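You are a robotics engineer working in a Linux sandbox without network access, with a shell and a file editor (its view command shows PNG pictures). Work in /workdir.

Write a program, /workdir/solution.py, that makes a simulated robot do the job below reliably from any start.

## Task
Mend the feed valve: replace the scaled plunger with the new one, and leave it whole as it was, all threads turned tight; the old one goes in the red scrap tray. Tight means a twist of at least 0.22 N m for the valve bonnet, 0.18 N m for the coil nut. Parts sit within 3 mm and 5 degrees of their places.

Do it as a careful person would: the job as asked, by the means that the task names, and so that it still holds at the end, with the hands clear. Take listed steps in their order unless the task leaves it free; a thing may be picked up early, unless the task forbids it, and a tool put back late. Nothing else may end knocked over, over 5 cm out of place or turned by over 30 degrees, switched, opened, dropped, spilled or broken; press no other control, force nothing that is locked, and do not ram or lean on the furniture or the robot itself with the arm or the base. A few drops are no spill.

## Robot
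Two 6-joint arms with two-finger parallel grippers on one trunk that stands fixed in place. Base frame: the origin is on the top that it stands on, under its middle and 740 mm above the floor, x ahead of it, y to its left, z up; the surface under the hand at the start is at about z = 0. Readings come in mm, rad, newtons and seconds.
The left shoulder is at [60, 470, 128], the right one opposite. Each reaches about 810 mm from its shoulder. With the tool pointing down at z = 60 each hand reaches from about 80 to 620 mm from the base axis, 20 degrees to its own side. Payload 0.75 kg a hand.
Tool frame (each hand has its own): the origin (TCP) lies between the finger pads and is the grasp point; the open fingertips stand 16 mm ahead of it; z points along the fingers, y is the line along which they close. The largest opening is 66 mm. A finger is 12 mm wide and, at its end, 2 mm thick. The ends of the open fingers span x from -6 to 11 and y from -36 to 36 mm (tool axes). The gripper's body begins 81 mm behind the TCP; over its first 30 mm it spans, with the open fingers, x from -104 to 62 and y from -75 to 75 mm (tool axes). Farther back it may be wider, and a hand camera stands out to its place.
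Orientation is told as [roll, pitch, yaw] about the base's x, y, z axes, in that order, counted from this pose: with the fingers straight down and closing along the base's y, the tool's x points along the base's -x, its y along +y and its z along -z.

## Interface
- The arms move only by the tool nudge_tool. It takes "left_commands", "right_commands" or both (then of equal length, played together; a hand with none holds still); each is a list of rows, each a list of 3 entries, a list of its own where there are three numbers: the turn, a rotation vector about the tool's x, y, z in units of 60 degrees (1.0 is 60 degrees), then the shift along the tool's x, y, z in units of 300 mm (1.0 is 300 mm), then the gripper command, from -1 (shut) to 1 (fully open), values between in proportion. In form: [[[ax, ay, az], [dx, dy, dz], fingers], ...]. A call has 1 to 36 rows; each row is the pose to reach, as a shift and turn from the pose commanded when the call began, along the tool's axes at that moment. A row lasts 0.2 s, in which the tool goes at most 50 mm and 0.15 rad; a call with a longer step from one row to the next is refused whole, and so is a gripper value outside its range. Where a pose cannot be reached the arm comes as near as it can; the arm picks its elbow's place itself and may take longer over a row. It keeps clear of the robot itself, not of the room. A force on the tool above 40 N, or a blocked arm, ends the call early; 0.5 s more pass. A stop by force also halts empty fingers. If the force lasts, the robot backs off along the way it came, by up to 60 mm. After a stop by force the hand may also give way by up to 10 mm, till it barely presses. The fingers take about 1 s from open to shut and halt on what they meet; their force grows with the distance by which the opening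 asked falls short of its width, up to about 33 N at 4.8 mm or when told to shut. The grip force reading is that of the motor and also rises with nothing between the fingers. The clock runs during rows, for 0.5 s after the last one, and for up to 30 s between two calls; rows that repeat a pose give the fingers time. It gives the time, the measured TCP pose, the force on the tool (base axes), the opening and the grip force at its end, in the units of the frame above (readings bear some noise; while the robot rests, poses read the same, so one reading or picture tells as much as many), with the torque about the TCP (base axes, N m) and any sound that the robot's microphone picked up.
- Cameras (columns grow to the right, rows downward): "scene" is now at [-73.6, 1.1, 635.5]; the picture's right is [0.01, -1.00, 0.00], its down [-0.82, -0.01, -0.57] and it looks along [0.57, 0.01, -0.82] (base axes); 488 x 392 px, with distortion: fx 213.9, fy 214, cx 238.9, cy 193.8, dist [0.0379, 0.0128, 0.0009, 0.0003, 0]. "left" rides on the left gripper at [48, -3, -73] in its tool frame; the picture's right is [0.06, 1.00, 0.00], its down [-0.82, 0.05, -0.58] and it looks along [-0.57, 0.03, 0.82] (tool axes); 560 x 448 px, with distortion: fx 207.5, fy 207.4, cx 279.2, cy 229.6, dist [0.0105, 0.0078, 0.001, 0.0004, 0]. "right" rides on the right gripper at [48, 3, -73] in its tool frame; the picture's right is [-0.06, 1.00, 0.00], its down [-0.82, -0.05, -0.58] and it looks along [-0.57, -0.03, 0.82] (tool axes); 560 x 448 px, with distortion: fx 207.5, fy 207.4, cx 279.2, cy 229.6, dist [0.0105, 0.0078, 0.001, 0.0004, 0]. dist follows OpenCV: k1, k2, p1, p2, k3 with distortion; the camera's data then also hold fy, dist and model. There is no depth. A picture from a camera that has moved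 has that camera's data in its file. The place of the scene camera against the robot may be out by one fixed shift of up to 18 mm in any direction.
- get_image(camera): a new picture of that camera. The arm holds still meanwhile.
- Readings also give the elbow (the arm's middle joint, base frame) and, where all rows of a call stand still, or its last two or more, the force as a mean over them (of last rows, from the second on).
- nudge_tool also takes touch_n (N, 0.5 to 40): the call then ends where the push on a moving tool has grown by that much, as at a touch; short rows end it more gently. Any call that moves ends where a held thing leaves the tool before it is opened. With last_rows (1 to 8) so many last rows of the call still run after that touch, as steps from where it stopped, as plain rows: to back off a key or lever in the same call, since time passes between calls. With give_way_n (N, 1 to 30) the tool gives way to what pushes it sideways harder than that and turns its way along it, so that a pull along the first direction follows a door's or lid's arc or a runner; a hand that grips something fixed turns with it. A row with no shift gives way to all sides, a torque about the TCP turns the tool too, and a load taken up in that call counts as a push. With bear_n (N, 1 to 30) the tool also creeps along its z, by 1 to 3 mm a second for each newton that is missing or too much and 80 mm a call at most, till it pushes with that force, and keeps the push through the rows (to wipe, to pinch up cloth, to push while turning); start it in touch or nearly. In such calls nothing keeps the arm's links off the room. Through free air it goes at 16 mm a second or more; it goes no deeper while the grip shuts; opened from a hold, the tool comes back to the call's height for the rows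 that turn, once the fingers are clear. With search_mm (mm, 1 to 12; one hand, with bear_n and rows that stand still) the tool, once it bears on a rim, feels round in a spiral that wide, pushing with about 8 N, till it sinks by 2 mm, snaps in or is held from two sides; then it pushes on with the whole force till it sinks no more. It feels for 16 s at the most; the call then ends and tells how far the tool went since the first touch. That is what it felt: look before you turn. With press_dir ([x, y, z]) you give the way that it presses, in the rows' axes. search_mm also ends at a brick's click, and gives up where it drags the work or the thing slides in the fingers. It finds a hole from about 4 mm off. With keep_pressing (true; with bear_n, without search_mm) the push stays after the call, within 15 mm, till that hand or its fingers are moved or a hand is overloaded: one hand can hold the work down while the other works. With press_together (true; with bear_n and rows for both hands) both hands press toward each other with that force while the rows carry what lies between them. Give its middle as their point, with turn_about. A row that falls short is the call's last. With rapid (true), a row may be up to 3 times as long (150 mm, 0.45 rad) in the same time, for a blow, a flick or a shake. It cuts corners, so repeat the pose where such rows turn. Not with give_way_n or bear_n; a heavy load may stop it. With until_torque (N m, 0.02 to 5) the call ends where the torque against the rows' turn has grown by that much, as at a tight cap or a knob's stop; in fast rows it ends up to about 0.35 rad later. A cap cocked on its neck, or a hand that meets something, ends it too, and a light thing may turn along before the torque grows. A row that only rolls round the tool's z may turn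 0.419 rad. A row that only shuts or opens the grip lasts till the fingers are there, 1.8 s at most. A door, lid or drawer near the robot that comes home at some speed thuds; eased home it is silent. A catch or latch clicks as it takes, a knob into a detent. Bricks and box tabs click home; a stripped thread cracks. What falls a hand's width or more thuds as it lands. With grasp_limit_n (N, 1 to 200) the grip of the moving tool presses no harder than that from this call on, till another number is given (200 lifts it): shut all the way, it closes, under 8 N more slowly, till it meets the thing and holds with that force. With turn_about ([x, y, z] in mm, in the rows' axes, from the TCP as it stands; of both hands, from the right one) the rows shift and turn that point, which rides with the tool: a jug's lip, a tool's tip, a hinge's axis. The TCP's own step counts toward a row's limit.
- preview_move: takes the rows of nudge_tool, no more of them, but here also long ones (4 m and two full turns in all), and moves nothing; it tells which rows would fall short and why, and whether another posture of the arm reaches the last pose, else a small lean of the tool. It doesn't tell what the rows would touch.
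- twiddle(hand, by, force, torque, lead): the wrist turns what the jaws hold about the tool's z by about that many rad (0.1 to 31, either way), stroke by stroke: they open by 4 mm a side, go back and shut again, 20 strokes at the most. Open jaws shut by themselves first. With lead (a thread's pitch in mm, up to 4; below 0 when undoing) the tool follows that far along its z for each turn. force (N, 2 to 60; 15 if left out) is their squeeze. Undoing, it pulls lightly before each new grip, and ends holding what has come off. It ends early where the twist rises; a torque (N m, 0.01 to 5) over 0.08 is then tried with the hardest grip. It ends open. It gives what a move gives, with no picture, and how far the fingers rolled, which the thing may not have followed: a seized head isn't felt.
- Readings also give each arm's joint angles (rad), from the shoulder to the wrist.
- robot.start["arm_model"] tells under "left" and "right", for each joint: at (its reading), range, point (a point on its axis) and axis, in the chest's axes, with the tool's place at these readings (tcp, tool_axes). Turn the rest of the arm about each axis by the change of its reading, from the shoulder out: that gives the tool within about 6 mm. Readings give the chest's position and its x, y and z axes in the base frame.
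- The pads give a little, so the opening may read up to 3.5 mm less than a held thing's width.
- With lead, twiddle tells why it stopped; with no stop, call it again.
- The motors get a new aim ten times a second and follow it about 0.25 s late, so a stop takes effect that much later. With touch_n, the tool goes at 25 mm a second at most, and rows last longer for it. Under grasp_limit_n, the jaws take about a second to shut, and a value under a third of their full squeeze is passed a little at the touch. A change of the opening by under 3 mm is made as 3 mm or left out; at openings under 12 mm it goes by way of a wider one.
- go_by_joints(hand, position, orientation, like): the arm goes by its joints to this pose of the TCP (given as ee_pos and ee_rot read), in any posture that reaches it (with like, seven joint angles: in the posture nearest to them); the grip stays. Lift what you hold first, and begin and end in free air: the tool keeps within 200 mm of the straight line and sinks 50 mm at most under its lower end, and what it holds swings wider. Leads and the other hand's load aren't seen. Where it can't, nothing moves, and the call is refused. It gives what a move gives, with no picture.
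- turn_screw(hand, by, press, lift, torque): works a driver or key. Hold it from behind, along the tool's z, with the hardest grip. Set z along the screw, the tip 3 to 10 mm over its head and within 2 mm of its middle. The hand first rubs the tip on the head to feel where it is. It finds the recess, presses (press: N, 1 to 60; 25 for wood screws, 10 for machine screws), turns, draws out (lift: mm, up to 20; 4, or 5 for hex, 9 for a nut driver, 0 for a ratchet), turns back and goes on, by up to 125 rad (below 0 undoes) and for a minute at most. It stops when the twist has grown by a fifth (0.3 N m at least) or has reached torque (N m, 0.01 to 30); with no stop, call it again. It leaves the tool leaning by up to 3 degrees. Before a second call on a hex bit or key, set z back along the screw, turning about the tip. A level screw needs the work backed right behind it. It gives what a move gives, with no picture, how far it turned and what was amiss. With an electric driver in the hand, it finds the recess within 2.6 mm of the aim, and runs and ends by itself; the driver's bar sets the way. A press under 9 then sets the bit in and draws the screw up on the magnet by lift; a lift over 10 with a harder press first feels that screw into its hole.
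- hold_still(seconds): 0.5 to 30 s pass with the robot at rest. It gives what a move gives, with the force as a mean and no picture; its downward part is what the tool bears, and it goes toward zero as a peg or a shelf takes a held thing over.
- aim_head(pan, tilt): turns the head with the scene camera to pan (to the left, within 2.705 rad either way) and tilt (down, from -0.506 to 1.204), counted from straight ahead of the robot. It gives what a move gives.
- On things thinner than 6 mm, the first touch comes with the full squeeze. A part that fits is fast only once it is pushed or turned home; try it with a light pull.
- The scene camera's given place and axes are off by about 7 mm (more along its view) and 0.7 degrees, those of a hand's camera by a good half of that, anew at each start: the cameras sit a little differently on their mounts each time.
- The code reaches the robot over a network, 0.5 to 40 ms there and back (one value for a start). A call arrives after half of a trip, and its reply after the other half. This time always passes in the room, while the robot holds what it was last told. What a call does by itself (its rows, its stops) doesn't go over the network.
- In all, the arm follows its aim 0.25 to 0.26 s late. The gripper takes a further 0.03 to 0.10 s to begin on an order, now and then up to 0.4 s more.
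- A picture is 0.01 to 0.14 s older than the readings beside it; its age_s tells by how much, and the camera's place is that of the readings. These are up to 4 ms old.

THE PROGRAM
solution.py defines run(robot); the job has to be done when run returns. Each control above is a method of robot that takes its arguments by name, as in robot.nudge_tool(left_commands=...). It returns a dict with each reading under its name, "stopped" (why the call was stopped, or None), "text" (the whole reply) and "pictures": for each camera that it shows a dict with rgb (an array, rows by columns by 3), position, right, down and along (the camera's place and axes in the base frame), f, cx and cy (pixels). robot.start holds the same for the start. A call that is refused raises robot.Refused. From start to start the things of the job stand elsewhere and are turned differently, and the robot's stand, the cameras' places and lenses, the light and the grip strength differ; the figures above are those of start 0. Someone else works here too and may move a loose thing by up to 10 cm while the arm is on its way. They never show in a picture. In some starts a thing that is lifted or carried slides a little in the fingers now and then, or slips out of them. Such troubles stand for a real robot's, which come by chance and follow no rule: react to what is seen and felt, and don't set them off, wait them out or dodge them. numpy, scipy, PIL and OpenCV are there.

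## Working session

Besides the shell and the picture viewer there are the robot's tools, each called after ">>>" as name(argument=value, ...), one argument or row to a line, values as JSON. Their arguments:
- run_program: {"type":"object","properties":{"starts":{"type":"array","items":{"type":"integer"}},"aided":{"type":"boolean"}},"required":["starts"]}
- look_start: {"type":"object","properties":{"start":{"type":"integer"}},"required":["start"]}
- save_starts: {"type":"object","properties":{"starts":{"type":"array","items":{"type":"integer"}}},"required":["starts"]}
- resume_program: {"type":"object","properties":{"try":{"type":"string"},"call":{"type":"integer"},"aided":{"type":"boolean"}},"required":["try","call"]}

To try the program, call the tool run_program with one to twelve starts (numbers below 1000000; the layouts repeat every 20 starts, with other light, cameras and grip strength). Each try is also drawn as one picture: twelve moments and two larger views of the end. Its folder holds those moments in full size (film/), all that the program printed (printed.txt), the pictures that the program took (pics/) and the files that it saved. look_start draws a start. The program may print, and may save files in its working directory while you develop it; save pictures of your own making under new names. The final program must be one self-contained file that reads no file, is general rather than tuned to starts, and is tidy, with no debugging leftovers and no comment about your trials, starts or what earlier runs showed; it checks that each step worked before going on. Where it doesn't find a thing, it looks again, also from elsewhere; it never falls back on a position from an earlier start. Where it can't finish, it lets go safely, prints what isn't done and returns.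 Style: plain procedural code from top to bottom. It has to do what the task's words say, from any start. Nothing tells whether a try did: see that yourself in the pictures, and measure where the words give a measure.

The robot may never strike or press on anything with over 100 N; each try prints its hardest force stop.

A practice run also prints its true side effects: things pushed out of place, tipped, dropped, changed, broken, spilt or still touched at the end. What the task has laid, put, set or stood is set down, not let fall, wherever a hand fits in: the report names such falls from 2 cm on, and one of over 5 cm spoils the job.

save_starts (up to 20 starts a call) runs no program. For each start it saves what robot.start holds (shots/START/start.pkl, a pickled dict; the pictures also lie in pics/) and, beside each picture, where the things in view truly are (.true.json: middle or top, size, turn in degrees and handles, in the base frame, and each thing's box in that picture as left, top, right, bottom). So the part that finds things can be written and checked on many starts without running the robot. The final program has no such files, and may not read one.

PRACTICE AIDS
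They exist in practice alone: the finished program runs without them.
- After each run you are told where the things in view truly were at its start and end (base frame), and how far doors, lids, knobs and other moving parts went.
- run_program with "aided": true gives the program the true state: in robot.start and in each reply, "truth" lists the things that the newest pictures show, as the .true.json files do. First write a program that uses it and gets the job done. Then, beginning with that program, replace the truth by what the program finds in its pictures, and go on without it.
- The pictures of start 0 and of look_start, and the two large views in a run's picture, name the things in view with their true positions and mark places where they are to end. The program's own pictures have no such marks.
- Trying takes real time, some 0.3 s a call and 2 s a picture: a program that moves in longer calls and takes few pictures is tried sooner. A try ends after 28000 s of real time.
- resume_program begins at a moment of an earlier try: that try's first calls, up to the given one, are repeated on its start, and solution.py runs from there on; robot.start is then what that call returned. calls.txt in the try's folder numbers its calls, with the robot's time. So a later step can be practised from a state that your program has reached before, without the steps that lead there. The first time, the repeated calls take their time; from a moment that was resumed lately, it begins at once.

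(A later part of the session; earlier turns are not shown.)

```bash
cd /workdir && cat src/55_find.py src/60_move.py
```

```text
# ---------------------------------------------------------------- finding loose things
# The picture is laid onto a level plane over the board, where a part's upper
# face shows as a ring of its colour. The edge fit then confirms and refines it.

CELL = 1.5
PLANE = np.stack(np.meshgrid(spread(260, CELL), spread(500, CELL), indexing="ij"), -1)
ON_BOARD = (abs(PLANE) < (166, 416)).all(2)
NEAR_BOARD = (abs(PLANE) < (225, 430)).all(2)
BY_VALVE = (abs(PLANE) < (53, 68)).all(2)


def laid_flat(arm, cam, z):
    """Redness, yellowness and brightness over the plane at height z, and where the plane is in view."""
    if "tints" not in cam:
        x = np.log(cv2.GaussianBlur(cam["rgb"].astype(np.float32), (0, 0), 0.7) + 4)
        cam["tints"] = np.dstack([x[..., 0] - x[..., 1], x[..., 1] - x[..., 2], x[..., :2].mean(2)])
        cam["free"] = free_view(arm, cam)
    P = apply(inv(camera_pose(arm)), np.dstack([PLANE, np.full(PLANE.shape[:2], z)]))
    u, v = project(cam, P).astype(np.float32).transpose(2, 0, 1)
    seen = (cv2.remap(cam["free"], u, v, cv2.INTER_NEAREST) > 0) & (P[..., 2] > 0.5 * norm(P, axis=2))
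    return cv2.remap(cam["tints"], u, v, cv2.INTER_LINEAR), seen


def free_view(arm, cam):
    """The part of the picture that the gripper and its load leave free."""
    free = np.full(cam["rgb"].shape[:2], 1, np.uint8)
    from_tool = inv(mount_pose(arm))
    y = arm["width"] / 2 - 1.5
    for b in (-1, 1):
        corners = [(10, b * y, 18), (-3, b * y, 18), (-18, b * y, -62), (30, b * y, -55),
                   (10, b * (y + 8), 18), (22, b * (y + 90), -40), (-18, b * (y + 60), -62)]
        cv2.fillConvexPoly(free, cv2.convexHull(project(cam, apply(from_tool, corners)).astype(np.int32)), 0)
    if arm["holds"]:
        thing = THINGS[arm["holds"]]
        P = apply(from_tool @ thing["pose"], np.vstack([solid["E"][:, :3] for solid in thing["shape"]]))
        cv2.fillConvexPoly(free, cv2.convexHull(project(cam, P).astype(np.int32)), 0)
    return cv2.erode(free, np.ones((5, 5)))


def colour_map(arm, cam, colour, z):
    """How much each cell of the plane at height z has this colour, judged against the board's wood."""
    if "wood" not in cam:
        tints, seen = laid_flat(arm, cam, BOARD_TOP)
        some = tints[seen & ON_BOARD & (tints[..., 0] > 0.1) & (tints[..., 0] < 0.5)]
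        cam["wood"] = np.median(some, 0) if len(some) > 100 else np.array([0.24, 0.42, 4.7])
    tints, seen = laid_flat(arm, cam, z)
    red, yellow, light = (tints - cam["wood"]).transpose(2, 0, 1)

    def above(x, low, high):
        return np.clip((x - low) / (high - low), 0, 1)

    pale = above(-red - yellow, 0.2, 0.42) * above(red, -0.55, -0.4)
    maps = {"brass": above(yellow, 0.12, 0.32) * above(-red, -0.3, -0.18),
            "green": above(-red, 0.42, 0.6),
            "red": above(red, 0.35, 0.6),
            "steel": pale * above(light, -1.3, -0.8),
            "black": pale * above(-light, 0.6, 1.0)}
    maps["other"] = np.max(list(maps.values()), 0)
    return maps[colour].astype(np.float32), seen


def ring_mean(values, seen, inner, outer):
    """The mean over a ring round each cell, and the share of that ring that is in view."""
    r = np.hypot(*np.meshgrid(*[spread(outer, CELL)] * 2))
    ring = ((r >= inner) & (r <= outer)).astype(np.float32)
    share = cv2.filter2D(seen.astype(np.float32), -1, ring / ring.sum())
    return cv2.filter2D(values * seen, -1, ring / ring.sum()) / np.maximum(share, 0.05), share


def face_scores(arm, cam, name):
    """For each cell of the board, how much it looks as if the part stood there."""
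    scores, shares = 0, []
    for colour, z, inner, outer, weight in MARKS[name]:
        values, seen = colour_map(arm, cam, colour, z - PARTS[name]["bottom"] + BOARD_TOP)
        mean, share = ring_mean(values, seen, inner, outer)
        scores = scores + weight * mean
        shares.append(share)
    return scores * (shares[0] > 0.6) * (ON_BOARD & ~BY_VALVE)


def spot(arm, cam, name, near, radius):
    """Find the part standing on the board within this radius of a point. Tells whether it is there."""
    thing = THINGS[name]
    scores = face_scores(arm, cam, name) * (norm(PLANE - near, axis=2) < radius)
    for _ in range(4):
        best = np.unravel_index(scores.argmax(), scores.shape)
        if scores[best] < 0.3:
            break
        guess = resting(name, PLANE[best], yaw_of(thing["pose"]))
        if name == "coil":
            M = inv(camera_pose(arm)) @ guess
            moves = grid(spread(6, 1.5), spread(6, 1.5), rz=spread(45, 3))
            guess = camera_pose(arm) @ likeliest(cam, M, outline(cam, thing["shape"], M), M @ moves, 1)[0]
        result = fit(arm, cam, fixtures(arm) + [name], (3, 2, 1.5, 1, 1), poses={name: guess})
        report(arm, cam, result)
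        if result["quality"][name] > (0.25 if "plunger" in name else 0.5):
            accept(arm, result)
            return True
        scores[norm(PLANE - PLANE[best], axis=2) < 12] = 0
    return False


def floor_under(xy):
    """The height of the table, the board or whatever low thing is at this point."""
    levels = [0.0]
    for name in ("board", "body", "tray"):
        above = apply(inv(THINGS[name]["pose"]), (*xy, 24))
        levels += [24 - entry(solid, above, np.array([[0, 0, -1.0]]))[0] for solid in SHAPES[name]]
    return max(level for level in levels if level < 24)


def rests_on_line(arm, cam, name, point):
    """The part's likeliest poses on the line of sight through this point, for each way in which it can rest."""
    camera, yaw = camera_pose(arm), yaw_of(THINGS[name]["pose"])
    for tipped, height in enumerate(PARTS[name]["rests"]):
        floor = BOARD_TOP
        for _ in range(2):
            xy = (point + (camera[:3, 3] - point) * (floor + height - point[2]) / (camera[2, 3] - point[2]))[:2]
            floor = floor_under(xy)
        turns = spread(45, 3) if name == "coil" else spread(24, 6) if tipped == 1 else (0,)
        rest = rest_frame(name, tipped)
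        moves = inv(rest) @ grid(spread(12, 1.5), spread(12, 1.5), rz=turns) @ rest
        for k in range(8 if tipped == 1 else 1):
            M = inv(camera) @ resting(name, xy, yaw + k * math.pi / 4, floor, tipped)
            O = outline(cam, SHAPES[name], M)
            if len(O) > 15:
                yield camera @ likeliest(cam, M, O, M @ moves, 1)[0]


def make_out(arm, cam, name, point):
    """Find how a fallen part rests near this point. Tells whether it is there."""
    def merit(result):
        return (result["quality"][name] - 0.4) * math.sqrt(result["count"][name])

    results = [fit(arm, cam, [name], (2, 1.5, 1, 1), poses={name: guess})
               for guess in rests_on_line(arm, cam, name, point)]
    if not results:
        return False
    guess = {name: max(results, key=merit)["poses"][name]}
    flat, leaning = (fit(arm, cam, fixtures(arm) + [name], (3, 2, 1.5, 1, 1), poses=guess, freedom=freedom)
                     for freedom in (STANDING, LEANING))
    result = leaning if leaning["quality"][name] > flat["quality"][name] + 0.15 else flat
    report(arm, cam, result)
    if result["quality"][name] < (0.35 if "plunger" in name else 0.55) or result["count"][name] < 25:
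        return False
    accept(arm, result)
    return True


def spot_fallen(arm, cam, name, near, radius):
    """Find a part that rests in any way, on the board or beside it. Tells whether it is there."""
    z, eye = BOARD_TOP + 8, camera_pose(arm)[:3, 3]
    values, seen = colour_map(arm, cam, PARTS[name]["colour"], z)
    outside = ring_mean(values, seen, 28, 34)[0]
    for other, thing in THINGS.items():
        for solid in thing["shape"] if other not in (name, "board", "tray") else ():
            P = apply(thing["pose"], solid["corners"])
            shadow = P[:, :2] + (P[:, :2] - eye[:2]) * ((P[:, 2] - z) / np.maximum(eye[2] - P[:, 2], 5))[:, None]
            cells = np.round((shadow - PLANE[0, 0]) / CELL).astype(np.int32)[:, ::-1]
            if P[:, 2].max() > z or PARTS[name]["colour"] == "steel":
                cv2.fillConvexPoly(values, cv2.convexHull(cells), 0)
    inside, share = ring_mean(values, seen, 0, 0.45 * PARTS[name]["width"])
    scores = (inside - 0.7 * outside) * (share > 0.5) * (norm(PLANE - near, axis=2) < radius) * NEAR_BOARD
    for _ in range(4):
        best = np.unravel_index(scores.argmax(), scores.shape)
        if scores[best] < 0.2:
            break
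        if make_out(arm, cam, name, np.r_[PLANE[best], z]):
            return True
        scores[norm(PLANE - PLANE[best], axis=2) < 20] = 0
    return False


def spot_tray(arm, cam):
    """Find the tray as a red oblong. Tells whether enough of it is in view."""
    (low, low_seen), (high, high_seen) = (colour_map(arm, cam, "red", z) for z in (TRAY_FLOOR, 38))
    outside = (low < 0.5) & low_seen | (high < 0.5) & high_seen
    votes = (low_seen & high_seen & ~outside).astype(np.float32) - outside
    x, y = np.meshgrid(spread(96, CELL), spread(96, CELL), indexing="ij")
    best = (0.0, None)
    for yaw in spread(90, 6) * DEGREE:
        c, s = math.cos(yaw), math.sin(yaw)
        floor = (abs(x * c + y * s) < 48) & (abs(y * c - x * s) < 63)
        scores = cv2.filter2D(votes, -1, floor / floor.sum(), borderType=cv2.BORDER_CONSTANT)
        if scores.max() > best[0]:
            best = scores.max(), upright(*PLANE[scores > scores.max() - 0.01].mean(0), 0, yaw)
    if best[0] < 0.6:
        return False
    add_thing("tray", best[1], STANDING)
    return True


def is_bare(arm, cam, xy):
    """Whether the board is seen to be empty round this point."""
    for z in (BOARD_TOP, 55):
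        values, seen = colour_map(arm, cam, "other", z)
        near = (norm(PLANE - xy, axis=2) < 38) & seen & ON_BOARD
        if (values[near] > 0.6).sum() * CELL ** 2 > 40:
            return False
    return True


# ---------------------------------------------------------------- moving
# The joints are soft and stick, so each is commanded ahead of its goal, by a
# lead that depends on its load and direction and is corrected as the arm moves.

DROOP = np.array([0, -0.0205, -0.022, 0, 0, 0])
STICK = np.array([0.005, 0.002, 0.004, 0.004, 0.004, 0.007])
STICK_BY_LOAD = np.array([0, 0.010, 0.010, 0, 0, 0])


class Failed(Exception):
    """The job can't go on."""


class Stopped(Failed):
    """A move through free air has been stopped."""


class Lost(Failed):
    """A part has slipped out of the fingers, or is not where it was put."""


def leads(arm, q):
    """How far the commands must run ahead for the joints to move down, rest, move up."""
    load = gravity_load(arm, q)
    half = STICK + STICK_BY_LOAD * abs(load)
    low, high = DROOP * abs(load) + np.outer((-1, 1), half) + arm["lead"]
    return np.array([low, (low + high) / 2, high])


def rows_to(arm, targets):
    """The rows that lead from the last command through these commanded joint angles."""
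    here, rows = inv(arm["sent"]), []
    for q in targets:
        arm["sent"], arm["aim"] = forward(arm, q)[0], q
        step = untwist(here @ arm["sent"])
        rows.append([(step[3:] / (math.pi / 3)).tolist(), (step[:3] / 300).tolist(), arm["grip"]])
    return rows


def send(robot, arm, rows, **options):
    """Play these rows. Tells whether they ran to their end."""
    reply = note(robot.nudge_tool(**{arm["hand"] + "_commands": rows}, **options))
    if reply["stopped"] or "search_mm" in options:
        take_command(robot, arm)
    name = arm["holds"]
    if name and not grips(arm, name):
        give_up_hold(arm, place_of(name), STANDING)
        raise Lost(f"the {name} has slipped out")
    return not reply["stopped"]


def command(robot, arm, targets, **options):
    """Send the arm through these commanded joint angles, one per row."""
    return all(send(robot, arm, rows_to(arm, targets[k:k + 36]), **options) for k in range(0, len(targets), 36))


def width_of(name):
    """A part's width where the fingers take it."""
    part = PARTS[name]
    return part["neck"][1] if "neck" in part and THINGS[name]["fallen"] else part["width"]


def grips(arm, name):
    return -5 < arm["width"] - width_of(name) < 2.5


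def give_up_hold(arm, pose, freedom):
    THINGS[arm["holds"]].update(pose=pose, hand=None, freedom=freedom)
    arm["holds"] = None


def take_command(robot, arm, pose=None):
    """Give the arm an absolute command, so that its aim is known."""
    q = arm["q"] if pose is None else joints_near(arm, pose, arm["q"])
    q = q + leads(arm, q)[1]
    M = forward(arm, q)[0]
    angles = Rotation.from_matrix(M[:3, :3] @ DOWN).as_euler("xyz")
    note(robot.go_by_joints(hand=arm["hand"], position=M[:3, 3].tolist(), orientation=angles.tolist(),
                            like=np.insert(q * arm["signs"], 2, 0.0).tolist()))
    arm["sent"], arm["aim"] = M, q


def follow(robot, arm, path, free=True):
    """Lead the joints along a path of readings. In free air the leads are corrected afterwards."""
    far, way, targets = arm["q"].copy(), np.zeros(6, int), []
    for q in path:
        way = np.where(abs(q - far) > 0.0008, np.sign(q - far), way).astype(int)
        far = np.where((q - far) * way > 0, q, far)
        targets.append(far + leads(arm, far)[way + 1, np.arange(6)])
    if not command(robot, arm, targets) and free:
        raise Stopped(NOW["reply"]["stopped"])
    if free:
        short = np.clip(far - arm["q"], -0.01, 0.01) * abs(way)
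        arm["lead"] += 0.2 * short * np.array([np.where(way < 0, 1, 0.3), np.where(way > 0, 1, 0.3)])


def joints_near(arm, goal, q):
    """Joint readings for the goal. Where the elbow would have to straighten, the tool leans outward a little."""
    outward = reaching(arm, goal[:3, 3])[0]
    axis = np.array([math.sin(outward), -math.cos(outward), 0])
    for lean in np.arange(0, 0.2, 0.015):
        found = joints_for(arm, frame(goal[:3, 3], rot(lean * axis) @ goal[:3, :3]), q)
        if found is not None and found[2] > 0.28:
            return found
    raise Failed("a pose is out of reach")


def straight_path(arm, q, goal, pace):
    """Joint readings along a straight line to the goal, easing in and out."""
    start = tool_pose(arm, q)
    shift, turn = goal[:3, 3] - start[:3, 3], rotvec(goal[:3, :3] @ start[:3, :3].T)
    span = max(norm(shift) / pace, norm(turn) / 0.1)
    sizes = np.array([0.4] + [1.0] * math.ceil(span - 1.2) + [0.5, 0.2, 0.1]) if span > 0.15 else np.array([0.8, 0.2])
    path = []
    for u in np.cumsum(sizes) / sizes.sum():
        q = joints_near(arm, frame(start[:3, 3] + u * shift, rot(u * turn) @ start[:3, :3]), q)
        path.append(q)
    return path


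def plan(arm, goals, pace=30.0):
    path = [arm["q"]]
    for goal in goals:
        path += straight_path(arm, path[-1], goal, pace)
    return np.array(path[1:])


def glide(robot, arm, *goals, pace=30.0, free=True):
    follow(robot, arm, plan(arm, goals, pace), free)


def settle(robot, arm, goal, within):
    """Correct, with as little motion of the joints as will do, until the tool is at the goal."""
    for _ in range(12):
        M = tool_pose(arm)
        miss = np.r_[goal[:3, 3] - M[:3, 3], rotvec(goal[:3, :3] @ M[:3, :3].T)]
        weights = np.array([1, 1, 0.6, 40, 40, 25])
        if norm(miss[:3]) > 4 or norm(miss[3:5]) > 0.018 or abs(miss[5]) > 0.05:
            glide(robot, arm, goal)
            continue
        if norm(miss[:2]) < within and abs(miss[2]) < 1.6 * within:
            return
        J = true_jacobian(arm, arm["q"]) * weights[:, None]
        step = np.linalg.solve(J.T @ J + np.diag([40, 60, 60, 50, 25, 5]) ** 2, J.T @ (miss * weights))
        follow(robot, arm, [arm["q"] + step] * 2)


def set_grip(robot, arm, opening):
    """Let the joints rest, then open or shut the fingers."""
    rest = rows_to(arm, [arm["q"] + leads(arm, arm["q"])[1]])[0]
    arm["grip"] = float(np.clip(opening / 33 - 1, -1, 1))
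    send(robot, arm, [rest] + [rest[:2] + [arm["grip"]]] * 2)


def roll_to(robot, arm, angle, step=0.4, **options):
    """Turn the wrist to this joint reading, with the other joints at rest."""
    rest, start = arm["aim"][:5], arm["aim"][5]
    count = max(1, math.ceil(abs(angle - start) / step))
    return command(robot, arm, [np.r_[rest, a] for a in np.linspace(start, angle, count + 1)[1:]], **options)


def face(robot, arm, yaw):
    """Roll the wrist until the tool has this yaw."""
    angle = wrap(arm["q"][5] - wrap(yaw - yaw_of(tool_pose(arm))))
    if abs(angle - arm["q"][5]) > 0.3:
        roll_to(robot, arm, np.clip(angle, -2.9, 2.9))


# ---------------------------------------------------------------- keeping clear

def heights_on(name, pose):
    return apply(pose, np.vstack([solid["corners"] for solid in SHAPES[name]]))[:, 2]


def hand_points(opening):
    """Points on the gripper's body, the wrist, the camera and the fingers."""
    points = [(x, y, z) for x in np.linspace(-104, 62, 10) for y in np.linspace(-75, 75, 9) for z in (-81, -111)]
    points += [(x, y, z) for x, y in polygon(45, 10) for z in (-140, -170, -200)]
    points += [(x, y, -55) for x in (35, 55, 75) for y in (-22, 0, 22)]
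    for back in np.linspace(0, 80, 11):
        points += [(x, b * (opening / 2 + y), 16 - back) for x in (-1 - 0.17 * back, 4, 8.6 + 0.22 * back)
                   for y in (0, 2.5 + 0.35 * back) for b in (-1, 1)]
    return np.array(points)


def gap(points, ignore=None, floor=BOARD_TOP):
    """The least distance of these points from the things that rise above this floor."""
    least = np.inf
    for name, thing in THINGS.items():
        if name != ignore and not thing["hand"]:
            P = apply(inv(thing["pose"]), points)
            for solid in thing["shape"]:
                if apply(thing["pose"], solid["corners"])[:, 2].max() > floor + 1:
                    least = min(least, (P @ solid["nrm"].T - solid["off"]).max(1).min())
    return least


def room_at(pose, opening, ignore=None, floor=BOARD_TOP):
    """How clear the hand is at this pose of the things, and of whatever may stand beyond the board."""
    points = apply(pose, hand_points(opening))
    beyond = max(points[:, 0].max() - 250, abs(points[:, 1]).max() - 425)
    return min(gap(points, ignore, floor), -beyond)


def over_all(arm, pose):
    """This tool pose, raised so far that the hand and its load pass over everything."""
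    top = max([100] + [heights_on(name, thing["pose"]).max() for name, thing in THINGS.items()
                       if name in PARTS and not thing["hand"]])
    low = apply(pose, hand_points(arm["width"]))[:, 2].min()
    if arm["holds"]:
        low = min(low, heights_on(arm["holds"], pose @ THINGS[arm["holds"]]["pose"]).min() - 4)
    return raised(pose, max(0, top + 13 - low))


def route(arm, goal):
    """The poses on the way up, across and down to the goal. A long roll goes by way of the wrist's middle."""
    here = tool_pose(arm)
    if norm(goal[:2, 3] - here[:2, 3]) < 8 and norm(rotvec(inv(here) @ goal)) < 0.5:
        return [goal]
    poses = [here, over_all(arm, here), over_all(arm, goal), goal]
    if abs(wrap(yaw_of(goal) - yaw_of(here))) > 1.2:
        halfway = (poses[1] + poses[2])[:3, 3] / 2
        poses.insert(2, over_all(arm, hovering(arm, halfway, reaching(arm, halfway)[0])))
    return [b for a, b in zip(poses, poses[1:]) if norm(untwist(inv(a) @ b)) > 1e-3]


def travel(robot, arm, goal):
    glide(robot, arm, *route(arm, goal))


def can_travel(arm, goal):
    """Whether the arm gets to the goal as it is given, with its wrist well bent all the way."""
    try:
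        path = plan(arm, route(arm, goal))
    except Failed:
        return False
    return path[:, 4].min() > 0.3 and norm(rotvec(inv(goal) @ tool_pose(arm, path[-1]))) < 0.01


def withdraw(robot, arm):
    """Raise the hand clear of everything and turn its camera to the front."""
    glide(robot, arm, over_all(arm, raised(tool_pose(arm), 5)), pace=12)
    face(robot, arm, 0.0)
```

```bash
cd /workdir && cat src/70_handle.py
```

```text
# ---------------------------------------------------------------- looking about

def side(arm):
    return 1 if arm["hand"] == "left" else -1


def rest_pose(arm):
    return NOW["base"] @ frame((250, 310 * side(arm), 250), pointing())


def call_in(robot, arm):
    """Send the other arm out of the way."""
    for other in ARMS.values():
        if other is not arm and norm(tool_pose(other)[:3, 3] - rest_pose(other)[:3, 3]) > 40:
            travel(robot, other, rest_pose(other))


def calibrate(robot, arm):
    """Learn the arm's errors from pictures of the valve in five postures. The first only gives a rough start."""
    s = side(arm)
    views = [hovering(arm, (-45, 10 * s, 205)), frame((-40, 130 * s, 200), pointing(0, -0.15)),
             hovering(arm, (-60, 20 * s, 200)), frame((-40, 90 * s, 180), pointing(-s, 0.3)),
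             hovering(arm, (-10, 0, 185))]
    good, mounted = 0, False
    for view in views * 2:
        glide(robot, arm, view)
        cam = snap(robot, arm)
        mounted = mounted or find_fingertips(arm, cam)
        doubt = arm["cover"]
        good += take_bearings(arm, cam, wide=True)
        if good == 1:
            arm["cover"] = doubt
        if good >= len(views) and mounted:
            return
    raise Failed(f"the {arm['hand']} hand's camera could not make out the valve")


def lookouts(arm, near):
    """Places from which to look for a thing that was last near this point."""
    offsets = [(10, 0), (70, 60), (70, -60), (-20, 130), (-20, -130), (-120, 0), (110, 0),
               (-140, 130), (-140, -130), (60, 200), (60, -200)]
    for offset in offsets:
        p = np.r_[np.clip(np.add(near, offset), (-170, -350), (130, 350)), 180]
        if reaching(arm, p)[1] < 0.5 and norm(p[:2] - shoulder(arm)[:2]) > 170:
            yield hovering(arm, p)


def search(robot, arm, name, near, first=0):
    """Look from one place after another. Tells whether the thing was found."""
    poses = list(lookouts(arm, near))
    for pose in poses[first:] + poses[:first]:
        travel(robot, arm, pose)
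        cam = snap(robot, arm)
        take_bearings(arm, cam)
        if name == "tray":
            found = spot_tray(arm, cam)
        else:
            found = (spot_fallen if THINGS[name]["fallen"] else spot)(arm, cam, name, near, 300)
        if found:
            return True
    return False


def displacements(name):
    """The ways in which a part may be off its supposed pose: slid down in the fingers, shifted or raised."""
    thing = THINGS[name]
    if thing["hand"]:
        return grid(spread(1, 1), z=np.arange(-40, 6, 0.7))
    if thing["freedom"] == STANDING:
        return grid(spread(12, 1.5), spread(12, 1.5))
    if name == "coil":
        return grid(z=np.arange(-9, 30, 1.0), rz=spread(45, 3))
    return grid(spread(1, 1), spread(1, 1), np.arange(-9, 30, 1.0))


def support(result, name):
    return result["quality"][name] * result["count"][name]


def examine(arm, cam, name, freedom=None):
    """Fit the part together with the landmarks. Tells whether it is there."""
    thing = THINGS[name]
    names = [other for other in fixtures(arm) if other != name] + [name]
    result = fit(arm, cam, names, (3, 2, 1.5, 1, 1), freedom=freedom)
    if result["quality"][name] < 0.8 and result["count"][name]:
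        view = view_of(arm, result["errors"], poses_for(arm))
        M = view[name][1]
        for guess in likeliest(cam, M, outline_in(cam, view, name), M @ displacements(name), 3):
            poses = {name: thing["pose"] @ inv(M) @ guess}
            other = fit(arm, cam, names, (2, 1.5, 1, 1), result["errors"], poses, freedom)
            if (support(other, name) > 1.2 * support(result, name) + 3
                    and other["quality"][name] > result["quality"][name] + 0.12):
                result = other
    report(arm, cam, result)
    if result["quality"][name] < (0.3 if "plunger" in name else 0.5):
        return False
    accept(arm, result)
    return True


def inspect(robot, arm, name, freedom=None):
    return examine(arm, snap(robot, arm), name, freedom)


# ---------------------------------------------------------------- parts on the board

def grasp_pose(name, R, off=PAD_MIDDLE):
    """The tool pose that has the part's axis this far along the tool's x."""
    return frame(apply(THINGS[name]["pose"], (0, 0, PARTS[name]["grip"])) - R[:, 0] * off, R)


def opening_for(name):
    return min(66, width_of(name) + 20)


def grasp_axes(arm, name):
    """Tool axes with which to take an upright part, and with which the hand also reaches the valve."""
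    pose = THINGS[name]["pose"]
    outward, lean = reaching(arm, apply(pose, (0, 0, PARTS[name]["grip"] + 55)))
    if name == "coil":
        return pointing(yaw_of(pose), lean)
    if "plunger" in name:
        lean = max(lean, reaching(arm, (0, 0, 155))[1])
    elif THINGS[name]["freedom"] != STANDING:
        return pointing()

    def cost(yaw):
        room = room_at(grasp_pose(name, pointing(yaw, lean)), opening_for(name), name)
        return abs(yaw - (outward if lean else 0)) + max(0, 10 - room)

    return pointing(min(spread(1.5, 0.25), key=cost), lean)


def squared(name, pose):
    """A part's pose in the tool frame once the pads have centred it and laid it flat against them."""
    x, _, z = apply(pose, handle_of(name))
    return frame((x, 0, z), rot((0, math.atan2(pose[0, 2], pose[2, 2]), 0))) @ frame(-handle_of(name))


def take_hold(robot, arm, name):
    """Shut the fingers on the part. Tells whether they have it."""
    set_grip(robot, arm, 0)
    if not grips(arm, name):
        set_grip(robot, arm, opening_for(name))
        return False
    pose = squared(name, inv(tool_pose(arm)) @ THINGS[name]["pose"])
    THINGS[name].update(pose=pose, hand=arm["hand"], freedom=IN_HAND)
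    arm["holds"] = name
    inspect(robot, arm, name, JUST_TAKEN)
    return True


def let_go(robot, arm, pose, freedom):
    """Stop pressing and open the fingers. The part then has this pose."""
    name = arm["holds"]
    give_up_hold(arm, pose, freedom)
    take_command(robot, arm)
    set_grip(robot, arm, width_of(name) + 14)


def pick_up(robot, arm, name):
    """Take a part that stands on the board, wherever it is by now."""
    thing = THINGS[name]
    set_grip(robot, arm, opening_for(name))
    for _ in range(6):
        R = grasp_axes(arm, name)
        travel(robot, arm, raised(grasp_pose(name, R), 75 if name == "bonnet" else 55))
        expected = thing["pose"][:2, 3]
        if not spot(arm, snap(robot, arm), name, expected, 130):
            if not search(robot, arm, name, expected):
                raise Lost(f"the {name} is not standing on the board")
            continue
        if norm(thing["pose"][:2, 3] - expected) > 6:
            continue
        R = grasp_axes(arm, name) if name == "coil" else R
        glide(robot, arm, raised(grasp_pose(name, R), 25), grasp_pose(name, R), pace=12)
        if inspect(robot, arm, name):
            settle(robot, arm, grasp_pose(name, R), 0.9)
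            if take_hold(robot, arm, name):
                return
    raise Failed(f"the {name} could not be picked up")


def holding_at(arm, pose):
    """The tool pose that has the held part at this pose."""
    return pose @ inv(THINGS[arm["holds"]]["pose"])


def places_for(arm):
    """Poses on the board for the held part, as near to upright as the hand can lean, the handiest first."""
    name, home = arm["holds"], shoulder(arm)[:2]
    in_hand, most = THINGS[name]["pose"], 1.05 + PARTS[name].get("slope", 0)
    lean = wrap(math.atan2(in_hand[0, 2], in_hand[2, 2]) + 1) + math.pi - 1
    tipped = int(np.clip(math.ceil((lean - most) / (math.pi / 2)), 0, len(PARTS[name]["rests"]) - 1))
    others = [thing["pose"][:2, 3] for other, thing in THINGS.items()
              if other in PARTS and thing["freedom"] == STANDING]
    yaws = np.array([0, -1, 1, -2, 2, -3, 3]) * math.pi / 4 if lean > 0.6 else [0.0]
    cells = [np.array((x, y)) for x in spread(120, 15) for y in spread(360, 15) if abs(y) > 125]
    cells = sorted((xy for xy in cells if 240 < norm(xy - home) < 530), key=lambda xy: norm(xy) + norm(xy - home) / 2)
    for spacing, margin in ((85, 15), (75, 8), (60, 4)):
        for xy in cells:
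            if any(norm(xy - other) < spacing for other in others) or gap(np.array([[*xy, 18]])) < spacing - 37:
                continue
            for yaw in yaws:
                pose = resting(name, xy, yaw, tipped=tipped)
                tools = [holding_at(arm, pose)] + [fallen_grasp(name, pose, pointing(yaw, TURNING_LEAN))] * bool(tipped)
                if all(room_at(tool, opening_for(name)) > margin and can_travel(arm, tool) for tool in tools):
                    yield pose


def set_down(robot, arm, pose):
    """Lower the held part until it rests at about this pose, let go and rise."""
    name = arm["holds"]
    glide(robot, arm, holding_at(arm, raised(pose, 15)))
    inspect(robot, arm, name)
    glide(robot, arm, holding_at(arm, raised(pose, -3)), pace=4, free=False)
    rest = rest_frame(name, quarters(pose))
    foot = place_of(name) @ inv(rest)
    let_go(robot, arm, upright(*foot[:2, 3], floor_of(name, pose), yaw_of(foot)) @ rest, STANDING)
    glide(robot, arm, raised(tool_pose(arm), 30), pace=12)


def park(robot, arm):
    """Set the held part on an empty place of the board."""
    name, taken = arm["holds"], []
    for pose in places_for(arm):
        xy = apply(pose, middle_of(name))[:2]
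        if any(norm(xy - other) < 60 for other in taken):
            continue
        travel(robot, arm, over_all(arm, holding_at(arm, pose)))
        if is_bare(arm, snap(robot, arm), xy):
            return set_down(robot, arm, pose)
        taken.append(xy)
        inspect(robot, arm, name)
    raise Failed(f"there is no room on the board for the {name}")


def in_tray(name):
    return (abs(apply(inv(THINGS["tray"]["pose"]) @ place_of(name), middle_of(name))) < (47, 62, 50)).all()


def scrap(robot, arm):
    """Stand the held plunger in the tray."""
    name = arm["holds"]
    for _ in range(5):
        xy = THINGS["tray"]["pose"][:2, 3]
        pose = resting(name, xy, yaw_of(place_of(name)), TRAY_FLOOR)
        travel(robot, arm, over_all(arm, holding_at(arm, pose)))
        if not spot_tray(arm, snap(robot, arm)):
            if not search(robot, arm, "tray", xy):
                raise Failed("the tray was not found")
        elif norm(THINGS["tray"]["pose"][:2, 3] - xy) < 15:
            set_down(robot, arm, pose)
            if not inspect(robot, arm, name) or not in_tray(name):
                raise Lost(f"the {name} is not seen in the tray")
            return
    raise Failed("the tray does not stay in its place")


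# ---------------------------------------------------------------- fallen parts
# A part that lies on its side or upside down is taken with the hand leaning
# back and set down with the hand leaning forward: a quarter turn each time.

TURNING_LEAN = -0.63


def floor_of(name, pose):
    return (pose @ inv(rest_frame(name, quarters(pose))))[2, 3]


def fallen_grasp(name, pose, R):
    """The tool pose that has a fallen part between the fingertips, as deep as the floor allows."""
    handle = apply(pose, handle_of(name))
    depth = min(6, (handle[2] - floor_of(name, pose) - 1 - 4.8 * abs(R[2, 0])) / -R[2, 2])
    return frame(handle - R @ (PAD_MIDDLE, 0, 16 - depth), R)


def axes_for_fallen(arm, name):
    """Tool axes with which the hand gets at a fallen part, if possible such that it can turn it, or None."""
    pose = THINGS[name]["pose"]
    tipped, floor, choices = quarters(pose), floor_of(name, pose), []
    any_way = tipped != 1 and name != "coil"
    for turn in np.arange(-5, 7) * math.pi / 6 if any_way else (0, -0.3, 0.3):
        for lean in (TURNING_LEAN, 0, 0.4, 0.8):
            goal = fallen_grasp(name, pose, pointing(turn if any_way else yaw_of(pose) + turn, lean))
            room = min(room_at(raised(goal, dz), width_of(name) + 16, name, floor) for dz in (0, 30, 60))
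            cost = 2 * abs(lean - TURNING_LEAN * bool(tipped)) + 0.3 * abs(turn) + 0.4 * max(0, 10 - room)
            if room > 0:
                choices.append((cost, goal))
    for _, goal in sorted(choices, key=lambda choice: choice[0]):
        if can_travel(arm, goal):
            return goal[:3, :3]
    return None


def pick_up_fallen(robot, arm, name):
    """Take a fallen part. Tells whether that worked; two looks on the way make sure of how it rests."""
    thing = THINGS[name]
    set_grip(robot, arm, width_of(name) + 16)
    R = axes_for_fallen(arm, name)
    if R is None:
        return False
    travel(robot, arm, raised(fallen_grasp(name, thing["pose"], R), 55))
    for closer in (True, False):
        before = thing["pose"]
        middle = apply(before, middle_of(name))
        if not make_out(arm, snap(robot, arm), name, middle) or quarters(thing["pose"]) != quarters(before):
            return False
        turn = wrap(yaw_of(thing["pose"]) - yaw_of(before))
        if abs(turn) > 0.4 or norm(apply(thing["pose"], middle_of(name)) - middle) > 15:
            return False
        R = rot((0, 0, turn)) @ R
        goal = fallen_grasp(name, thing["pose"], R)
        if closer:
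            glide(robot, arm, raised(goal, 25), goal, pace=12)
    settle(robot, arm, goal, 0.9)
    return take_hold(robot, arm, name)


def retrieve(robot, arm, name):
    """Find a fallen part and pick it up, unless it is scrap that lies in the tray. Tells whether that worked."""
    thing = THINGS[name]
    near, seen = apply(thing["pose"], middle_of(name))[:2], False
    for attempt in range(6):
        if not seen and not search(robot, arm, name, near, attempt):
            return False
        if name == "old plunger" and in_tray(name):
            thing["fallen"] = False
            return True
        before = thing["pose"]
        if pick_up_fallen(robot, arm, name):
            return True
        seen = thing["pose"] is not before
    return False
```

```bash
cd /workdir && cat src/80_job.py; cat dev/hook.py dev/trace.py dev/inject.py dev/full.py
```

```text
# ---------------------------------------------------------------- parts on the valve

STROKE = 2.6


def valve():
    return THINGS["body"]["pose"]


def seated(name):
    return IN_BORE if "plunger" in name else ON_VALVE


def height_of(name):
    """How far the part is above its place in the valve."""
    bottom = PARTS[name]["bottom"]
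    return apply(place_of(name), (0, 0, bottom))[2] - bottom


def carrying(arm, height, yaw=None):
    """The tool pose that holds its part this high over its place in the valve. A round part keeps its turn."""
    name = arm["holds"]
    if yaw is None:
        yaw = 0.0 if name == "coil" else yaw_of(place_of(name))
    return holding_at(arm, valve() @ upright(0, 0, height, yaw))


def check_on_valve(robot, arm, name):
    """Look whether the part is on the valve, if need be from higher up too. Returns its height, or None."""
    thing = THINGS[name]
    for attempt in range(2):
        if attempt:
            withdraw(robot, arm)
            glide(robot, arm, over_all(arm, hovering(arm, (5, 0, 150))))
            for each in ARMS.values():
                allow_shift(each, 5)
            take_bearings(arm, snap(robot, arm), wide=True)
        if inspect(robot, arm, name, IN_BORE if "plunger" in name else ON_AXIS):
            height = height_of(name)
            if height < (1.5 if "turn" in PARTS[name] else 5):
                thing["pose"] = raised(thing["pose"], -height)
            return height_of(name)
    return None


def straddle(robot, arm, name):
    """Bring the open fingers down round a part of the valve."""
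    set_grip(robot, arm, min(66, PARTS[name]["width"] + 16))
    travel(robot, arm, over_all(arm, grasp_pose(name, grasp_axes(arm, name))))
    if check_on_valve(robot, arm, name) is None:
        raise Failed(f"the {name} is not seen on the valve")
    R = grasp_axes(arm, name)
    settle(robot, arm, over_all(arm, grasp_pose(name, R)), 1.5)
    glide(robot, arm, grasp_pose(name, R), pace=12)
    inspect(robot, arm, name)
    settle(robot, arm, grasp_pose(name, R), 0.9)


def off_axis(arm):
    return norm(tool_pose(arm)[:2, 3] - valve()[:2, 3])


def new_stroke(robot, arm, name, height, roll, off=0.0):
    """Open, roll the wrist back and take the threaded part again."""
    part = PARTS[name]
    THINGS[name]["pose"] = raised(valve(), height)
    for attempt in range(3):
        set_grip(robot, arm, part["width"] + 14)
        if attempt or off_axis(arm) > 8 or tool_pose(arm)[2, 2] > -0.997:
            withdraw(robot, arm)
            straddle(robot, arm, name)
        if off_axis(arm) > 2.5:
            settle(robot, arm, grasp_pose(name, pointing(yaw_of(tool_pose(arm))), 0.0), 2.0)
        roll_to(robot, arm, roll)
        settle(robot, arm, grasp_pose(name, pointing(yaw_of(tool_pose(arm))), off), 1.2)
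        set_grip(robot, arm, 0)
        if grips(arm, name):
            return
    raise Failed(f"the fingers do not get a grip on the {name}")


def look_at_thread(robot, arm, name, height):
    """Open, turn the camera to the front and measure how high the part is on its thread."""
    set_grip(robot, arm, PARTS[name]["width"] + 14)
    if off_axis(arm) > 4.5:
        withdraw(robot, arm)
    face(robot, arm, 0.0)
    THINGS[name]["pose"] = raised(valve(), height)
    height = check_on_valve(robot, arm, name)
    if height is None:
        raise Failed(f"the {name} is not seen on the valve")
    return height


def unscrew(robot, arm, name):
    """Turn the part out until it only rests on the end of its thread."""
    part = PARTS[name]
    height, pitch = min(part["travel"], height_of(name)), part["travel"] / part["turn"]
    for _ in range(3):
        for _ in range(math.ceil(((part["travel"] - height) / pitch + 1.5) / (2 * STROKE))):
            new_stroke(robot, arm, name, height, STROKE)
            if roll_to(robot, arm, STROKE - 0.6, 0.1) and roll_to(robot, arm, -STROKE):
                height = min(part["travel"], height + 2 * STROKE * pitch)
        height = look_at_thread(robot, arm, name, height)
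        if height > part["travel"] - 1.5:
            return
    raise Failed(f"the {name} does not come off its thread")


def lift_off(robot, arm, name):
    """Take the part between the fingers and draw it up until it is clear. Tells whether it came."""
    part = PARTS[name]
    start, clear = height_of(name), part["entry"] - part["bottom"] + 12
    if "turn" in part:
        settle(robot, arm, grasp_pose(name, pointing()), 0.9)
    if not take_hold(robot, arm, name):
        return False
    glide(robot, arm, carrying(arm, start + 12), pace=3, free=False)
    if height_of(name) < start + 4:
        let_go(robot, arm, raised(valve(), start), seated(name))
        return False
    for _ in range(3):
        glide(robot, arm, carrying(arm, max(clear, height_of(name) + 15)), pace=7)
        if inspect(robot, arm, name) and height_of(name) > clear - 6:
            break
    return True


def take_off(robot, arm, name):
    """Take a part off the valve. One that rests on the end of its thread is first tried without turning."""
    part = PARTS[name]
    for attempt in range(4):
        straddle(robot, arm, name)
        if "turn" in part and (attempt or height_of(name) < part["travel"] - 1.5):
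            unscrew(robot, arm, name)
        if lift_off(robot, arm, name):
            return
    raise Failed(f"the {name} does not come off")


def lower_in(robot, arm, seat):
    """Lower the held part in short steps. Tells whether it reached the seat's height."""
    name = arm["holds"]
    while True:
        before = height_of(name)
        aim = max(before - 12, seat - 2.5)
        glide(robot, arm, carrying(arm, aim), pace=3, free=False)
        if aim < seat and height_of(name) < seat + 2:
            return True
        if before - height_of(name) < 0.45 * (before - aim):
            return False


def feel_in(robot, arm):
    """Press the held part lightly on the rim that stops it, and feel round until it sinks."""
    down = tool_pose(arm)[:3, :3].T @ (0, 0, -1)
    send(robot, arm, rows_to(arm, [arm["aim"]] * 2), bear_n=3, search_mm=3, press_dir=down.tolist())


def put_on(robot, arm):
    """Bring the held part over the valve and lower it onto its seat, or onto the start of its thread."""
    name = arm["holds"]
    part = PARTS[name]
    seat, hover = part.get("travel", 0.0), part["entry"] - part["bottom"] + 4
    outward, lean = reaching(arm, (0, 0, 155))
    yaw = outward if "plunger" in name and lean else 0.0
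    glide(robot, arm, over_all(arm, tool_pose(arm)))
    inspect(robot, arm, name)
    travel(robot, arm, over_all(arm, carrying(arm, hover, yaw)))
    inspect(robot, arm, name)
    for _ in range(4):
        settle(robot, arm, carrying(arm, hover), 1.0)
        inspect(robot, arm, name)
        settle(robot, arm, carrying(arm, hover), 0.6)
        arrived = lower_in(robot, arm, seat)
        inspect(robot, arm, name)
        if height_of(name) < seat + (3 if arrived else 1.5):
            return
        feel_in(robot, arm)
        inspect(robot, arm, name)
        if height_of(name) < seat + 3:
            return
        hover = height_of(name) + 5
        glide(robot, arm, carrying(arm, hover + 2), pace=4)
    raise Failed(f"the {name} does not go into its place")


def twist_felt(arm):
    return NOW["reply"][arm["hand"] + "_ft_torque"][2]


def screw_down(robot, arm, name, height):
    """Turn the part down its thread until it meets its seat, and return the twist of free turning."""
    part = PARTS[name]
    pitch = part["travel"] / part["turn"]
    left, felt = height / pitch, [0.12]
    for _ in range(24):
        if arm["q"][5] > STROKE - 0.1 or not grips(arm, name) or off_axis(arm) > 3.5:
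            new_stroke(robot, arm, name, max(0, left) * pitch - 0.5, -STROKE)
        start, fast = arm["q"][5], left > 2
        end = min(STROKE, start + (left - 1.5 if fast else 1.75))
        free = roll_to(robot, arm, end, 0.25 if fast else 0.05, until_torque=0.1)
        left -= arm["q"][5] - start
        if free and twist_felt(arm) < 0.27:
            felt.append(twist_felt(arm))
        elif left < 0.25 * part["turn"]:
            break
        if left < -2.5 * STROKE:
            break
    return float(np.median(felt))


def tighten(robot, arm, name, idle):
    """Turn on in small steps until the twist is well above that of free turning. Returns the excess."""
    felt, wanted = [idle], 2.1 * PARTS[name]["tight"]
    new_stroke(robot, arm, name, 0.0, 0.0, PAD_MIDDLE - 1)
    for _ in range(40):
        held = roll_to(robot, arm, arm["aim"][5] + (0.02 if felt[-1] - idle > 0.2 else 0.04))
        felt.append(twist_felt(arm))
        loose = len(felt) > 10 and max(felt) - idle < 0.1
        if min(felt[-2:]) - idle > wanted or loose or not held or off_axis(arm) > 7:
            break
    return max(map(min, zip(felt, felt[1:]))) - idle


def screw_on(robot, arm, name):
    """Turn the part, which rests on the start of its thread, down and tight."""
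    height = PARTS[name]["travel"]
    for _ in range(4):
        reached = tighten(robot, arm, name, screw_down(robot, arm, name, height))
        height = look_at_thread(robot, arm, name, 0.0)
        print(f"{name}: twist {reached:.2f} N m, {height:.1f} mm above its place")
        if reached > 1.4 * PARTS[name]["tight"] and height < 3:
            return
    raise Failed(f"the {name} does not turn tight")


def install(robot, arm):
    """Put the held part into its place in the valve."""
    name = arm["holds"]
    put_on(robot, arm)
    if "turn" in PARTS[name]:
        let_go(robot, arm, raised(valve(), PARTS[name]["travel"]), ON_VALVE)
        screw_on(robot, arm, name)
        return withdraw(robot, arm)
    let_go(robot, arm, upright(*valve()[:2, 3], 0, yaw_of(place_of(name))), seated(name))
    glide(robot, arm, over_all(arm, tool_pose(arm)), pace=12)
    height = check_on_valve(robot, arm, name)
    askew = name == "coil" and abs(yaw_of(inv(valve()) @ place_of(name))) > 3 * DEGREE
    if height is None or height > 1 or askew:
        raise Lost(f"the {name} does not sit in its place")


# ---------------------------------------------------------------- the job

def find_again(robot, arm, name):
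    """Look for a lost part on the valve, then where it may have fallen. Tells whether it was got back."""
    thing = THINGS[name]
    last, yaw = apply(thing["pose"], middle_of(name))[:2], yaw_of(thing["pose"])
    if norm(last) < 30:
        thing.update(pose=upright(0, 0, PARTS[name].get("travel", 0), yaw), freedom=seated(name))
    set_grip(robot, arm, opening_for(name))
    if norm(last) < 30:
        withdraw(robot, arm)
        if check_on_valve(robot, arm, name) is not None:
            thing["fallen"] = False
            return True
    thing.update(pose=resting(name, last, yaw), freedom=STANDING)
    return retrieve(robot, arm, name)


def move_part(robot, arm, name, deliver):
    """Take the part from where it is and deliver it. If it falls on the way, stand it up again and begin anew.

    Tells whether it has arrived."""
    thing = THINGS[name]
    call_in(robot, arm)
    for _ in range(20):
        try:
            if arm["holds"] and thing["fallen"]:
                park(robot, arm)
                thing["fallen"] = quarters(thing["pose"]) > 0
            elif arm["holds"]:
                deliver(robot, arm)
                return True
            elif thing["fallen"]:
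                if not find_again(robot, arm, name):
                    return False
            elif name == "old plunger" and in_tray(name):
                return True
            elif thing["freedom"] == STANDING:
                pick_up(robot, arm, name)
            else:
                take_off(robot, arm, name)
        except Lost as trouble:
            print(f"{trouble}; looking for it")
            thing["fallen"] = True
        except (Stopped, robot.Refused) as trouble:
            print(f"{trouble}; backing off")
            take_command(robot, arm)
            withdraw(robot, arm)
    raise Failed(f"too much has gone wrong with the {name}")


def get_ready(robot):
    """Find the board, the tray and the new plunger, and calibrate both arms."""
    for hand in ("left", "right"):
        set_up_arm(robot.start, hand)
    note(robot.start)
    NOW["base"] = inv(find_board(robot.start["pictures"]["scene"]))
    add_thing("board", np.eye(4), FIXED)
    add_thing("body", np.eye(4), IN_NEST)
    for name in ("old plunger", "bonnet", "coil", "washer", "nut"):
        add_thing(name, np.eye(4), seated(name))
    add_thing("new plunger", resting("new plunger", (0, -500)), STANDING)
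    for arm in ARMS.values():
        take_command(robot, arm, rest_pose(arm))
    for arm in sorted(ARMS.values(), key=lambda arm: -norm(shoulder(arm))):
        call_in(robot, arm)
        calibrate(robot, arm)
        name, near = ("tray", (40, 200)) if arm["hand"] == "left" else ("new plunger", (-70, -120))
        if not search(robot, arm, name, near):
            raise Failed(f"the {name} was not found")


def nearest_arm(*names):
    """The arm that reaches all these things most easily."""
    return min(ARMS.values(), key=lambda arm: max(norm(shoulder(arm)[:2] - place_of(name)[:2, 3]) for name in names))


def stand_down(robot):
    """Set down whatever is held, and take the hands away from the work."""
    for arm in ARMS.values():
        try:
            take_command(robot, arm)
            if arm["holds"]:
                park(robot, arm)
            set_grip(robot, arm, min(66, arm["width"] + 14))
            withdraw(robot, arm)
        except (Failed, robot.Refused) as trouble:
            print(f"the {arm['hand']} hand could not be taken away: {trouble}")


STEPS = ([(f"take off the {name}", name, park, []) for name in ("nut", "washer", "coil", "bonnet")]
         + [("put the old plunger in the scrap tray", "old plunger", scrap, ["tray"]),
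            ("put in the new plunger", "new plunger", install, ["new plunger"])]
         + [(f"refit the {name}", name, install, []) for name in ("bonnet", "coil", "washer", "nut")])


def run(robot):
    undone = [step[0] for step in STEPS]
    try:
        get_ready(robot)
        for task, name, deliver, also_reached in STEPS:
            arm = nearest_arm("body", *also_reached)
            if move_part(robot, arm, name, deliver):
                undone.remove(task)
            elif name != "old plunger":
                raise Failed(f"the {name} is lost or out of reach")
        travel(robot, arm, rest_pose(arm))
    except (Failed, robot.Refused) as trouble:
        print(f"Stopping: {trouble}")
        stand_down(robot)
    print("Not done: " + "; ".join(undone) if undone else "The valve is mended.")


# ================= dev hook
import pickle as _pk, copy as _cp, traceback as _tb, time as _tm
np.set_printoptions(linewidth=200, suppress=True, precision=2)
_LOG = []; _N = [0]; _FITS = []; _IM = [0]
class _Rec:
    def __init__(s, r): s.r = r; s.start = r.start; s.Refused = r.Refused
    def __getattr__(s, n):
        def f(**k):
            r = getattr(s.r, n)(**k); _N[0] += 1
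            if n == 'get_image': _IM[0] = _N[0]
            _LOG.append((n, k, {a: b for a, b in r.items() if a != 'pictures'}, {h: (a.get('aim'), a['lead'].copy()) for h, a in ARMS.items()}))
            if r.get('stopped') and 'torque grew' not in r['stopped']: print('  [%d] STOPPED %s' % (_N[0], r['stopped']))
            for l in r['text'].split('\n'):
                if 'sound' in l or 'heard' in l or 'microph' in l: print('  [%d] %s' % (_N[0], l))
            return r
        return f
def say(*a): print('[%d]' % _N[0], *a)
def report(arm, cam, result):
    view = view_of(arm, result['errors'], result['poses'])
    _FITS.append(dict(n=_IM[0], hand=arm['hand'], cam={k: v for k, v in cam.items() if k not in ('tones', 'maps', 'tints', 'free')},
        view={k: v[1] for k, v in view.items()}, width=arm['width'], quality=result['quality'], count=result['count'], q=arm['q'].copy(),
        arm={k: _cp.deepcopy(v) for k, v in arm.items()}, base=NOW['base'], things={k: {a: b for a, b in v.items() if a != 'shape'} for k, v in THINGS.items()},
        errors=result['errors'], poses=result['poses'],
        dots={k: np.c_[project(cam, apply(view[k][1], O[:, :3])), result['misses'][k], result['matches'][k][2]].astype(np.float32) for k, O in result['outlines'].items()}))
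def truth(name):
    r = [l[2] for l in _LOG if 'truth' in l[2]]
    for x in r[::-1]:
        for t in x['truth']:
            if t['name'] == name and 'centre' in t: return t['centre'], t.get('yaw'), t.get('tilt')
def dev(main):
    def run(robot):
        try: main(_Rec(robot))
        except Failed as e: print('FAILED', e, [f.name for f in _tb.extract_tb(e.__traceback__) if f.name not in ('g','run','main')])
        except Exception: print(_tb.format_exc()[-900:])
        _pk.dump(dict(log=_LOG, fits=_FITS, start=robot.start), open('log.pkl', 'wb'))
    return run
def _wrap(fn,post=None):
    f=globals()[fn]
    def g(*a,**k):
        tag=' '.join([fn]+[x if isinstance(x,str) else x['hand'][0]+('+'+x['holds'] if x.get('holds') else '') for x in a if isinstance(x,str) or (isinstance(x,dict) and 'hand' in x)])
        if post is None: _TR.append('[%d] > %s'%(_N[0],tag))
        r=f(*a,**k)
        if post: _TR.append('[%d] %s = %s %s'%(_N[0],tag,r,post(a)))
        return r
    globals()[fn]=g
_TR=[]
def _q(a): 
    f=_FITS[-1]; return ' '.join('%s %.2f'%(k[:3],v) for k,v in f['quality'].items() if f['count'][k])
def _p(name):
    P=place_of(name); return 'at %s tilt %s'%(apply(P,(0,0,PARTS[name]['bottom'])).round(1),(P[:2,2]*57.3).round(1))+(' inhand %s'%apply(THINGS[name]['pose'],(0,0,PARTS[name]['grip'])).round(1) if THINGS[name]['hand'] else '')
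for _f in ('calibrate','search','pick_up','park','set_down','take_off','unscrew','scrap','put_on','screw_on','install','find_again','withdraw','feel_in','retrieve','pick_up_fallen'): _wrap(_f)
_wrap('inspect',lambda a:_q(a)+' '+_p(a[2])); _wrap('spot',lambda a:_q(a)+' '+_p(a[2])); _wrap('take_bearings',_q); _wrap('find_fingertips',_q)
_wrap('make_out',lambda a:_q(a)+' k%d yaw %.0f mid %s'%(quarters(THINGS[a[2]]['pose']),57.3*yaw_of(THINGS[a[2]]['pose']),apply(THINGS[a[2]]['pose'],middle_of(a[2])).round(1))+' ax %s'%THINGS[a[2]]['pose'][:3,2])
_wrap('spot_tray',lambda a:str(THINGS['tray']['pose'][:2,3]) if 'tray' in THINGS else ''); _wrap('is_bare',lambda a:str(a[2]))
_wrap('lower_in',lambda a:_p(a[1]['holds'])); _wrap('take_hold',lambda a:str(a[1]['width'])); _wrap('screw_down',lambda a:''); _wrap('tighten',lambda a:'')
def _miss(a):
    M=tool_pose(a[1]); return str((a[2][:3,3]-M[:3,3]).round(1))
_wrap('settle',_miss); _wrap('check_on_valve',lambda a:'')
_af=axes_for_fallen
def axes_for_fallen(arm,name):
    R=_af(arm,name)
    if R is None: _TR.append('[%d] no axes'%_N[0]); return R
    y=yaw_of(R); z=rot((0,0,-y))@R[:,2]; _TR.append('[%d] axes yaw %.2f lean %.2f'%(_N[0],y,math.atan2(z[0],-z[2]))); return R
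def traced(job):
    def main(robot):
        try: job(robot)
        finally: open('trace.txt','w').write('\n'.join(_TR)+'\n')
    return dev(main)

_sd=stand_down
def stand_down(robot):
    say('FAILED at',[f.name for f in _tb.extract_tb(__import__('sys').exc_info()[2]) if f.name not in ('g','run','main')]); _sd(robot)
_command=command; _INJ={}
def command(robot,arm,targets,**options):
    name=arm['holds']
    if name and not options and _INJ.get(name) and not THINGS[name]['fallen']:
        for k,q in enumerate(targets):
            p=apply(tool_pose(arm,q)@THINGS[name]['pose'],middle_of(name))
            if norm(p[:2])>60 and p[2]-PARTS[name]['rests'][0]>40:
                _INJ[name][0]-=1
                if _INJ[name][0]<=0:
                    _INJ[name].pop(0); say('DROP',name,p.round(0)); _TR.append('[%d] DROP %s'%(_N[0],name))
                    rows=rows_to(arm,list(targets[:k+2])+[targets[min(k+1,len(targets)-1)]]*2); arm['grip']=(PARTS[name]['width']+10)/33-1
                    for row in rows[k:]: row[2]=arm['grip']
                    send(robot,arm,rows[:36]); return False
    return _command(robot,arm,targets,**options)
_run=run
def injected(names,most=1):
    def job(robot):
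        rng=np.random.default_rng(int(robot.start['right_ee_pos'][0]*10)+SEED)
        for n in names: _INJ[n]=[int(rng.integers(1,9 if 'plunger' in n else 18)) for _ in range(most)]
        _run(robot)
    return traced(job)
_run=run
run=traced(_run)
```

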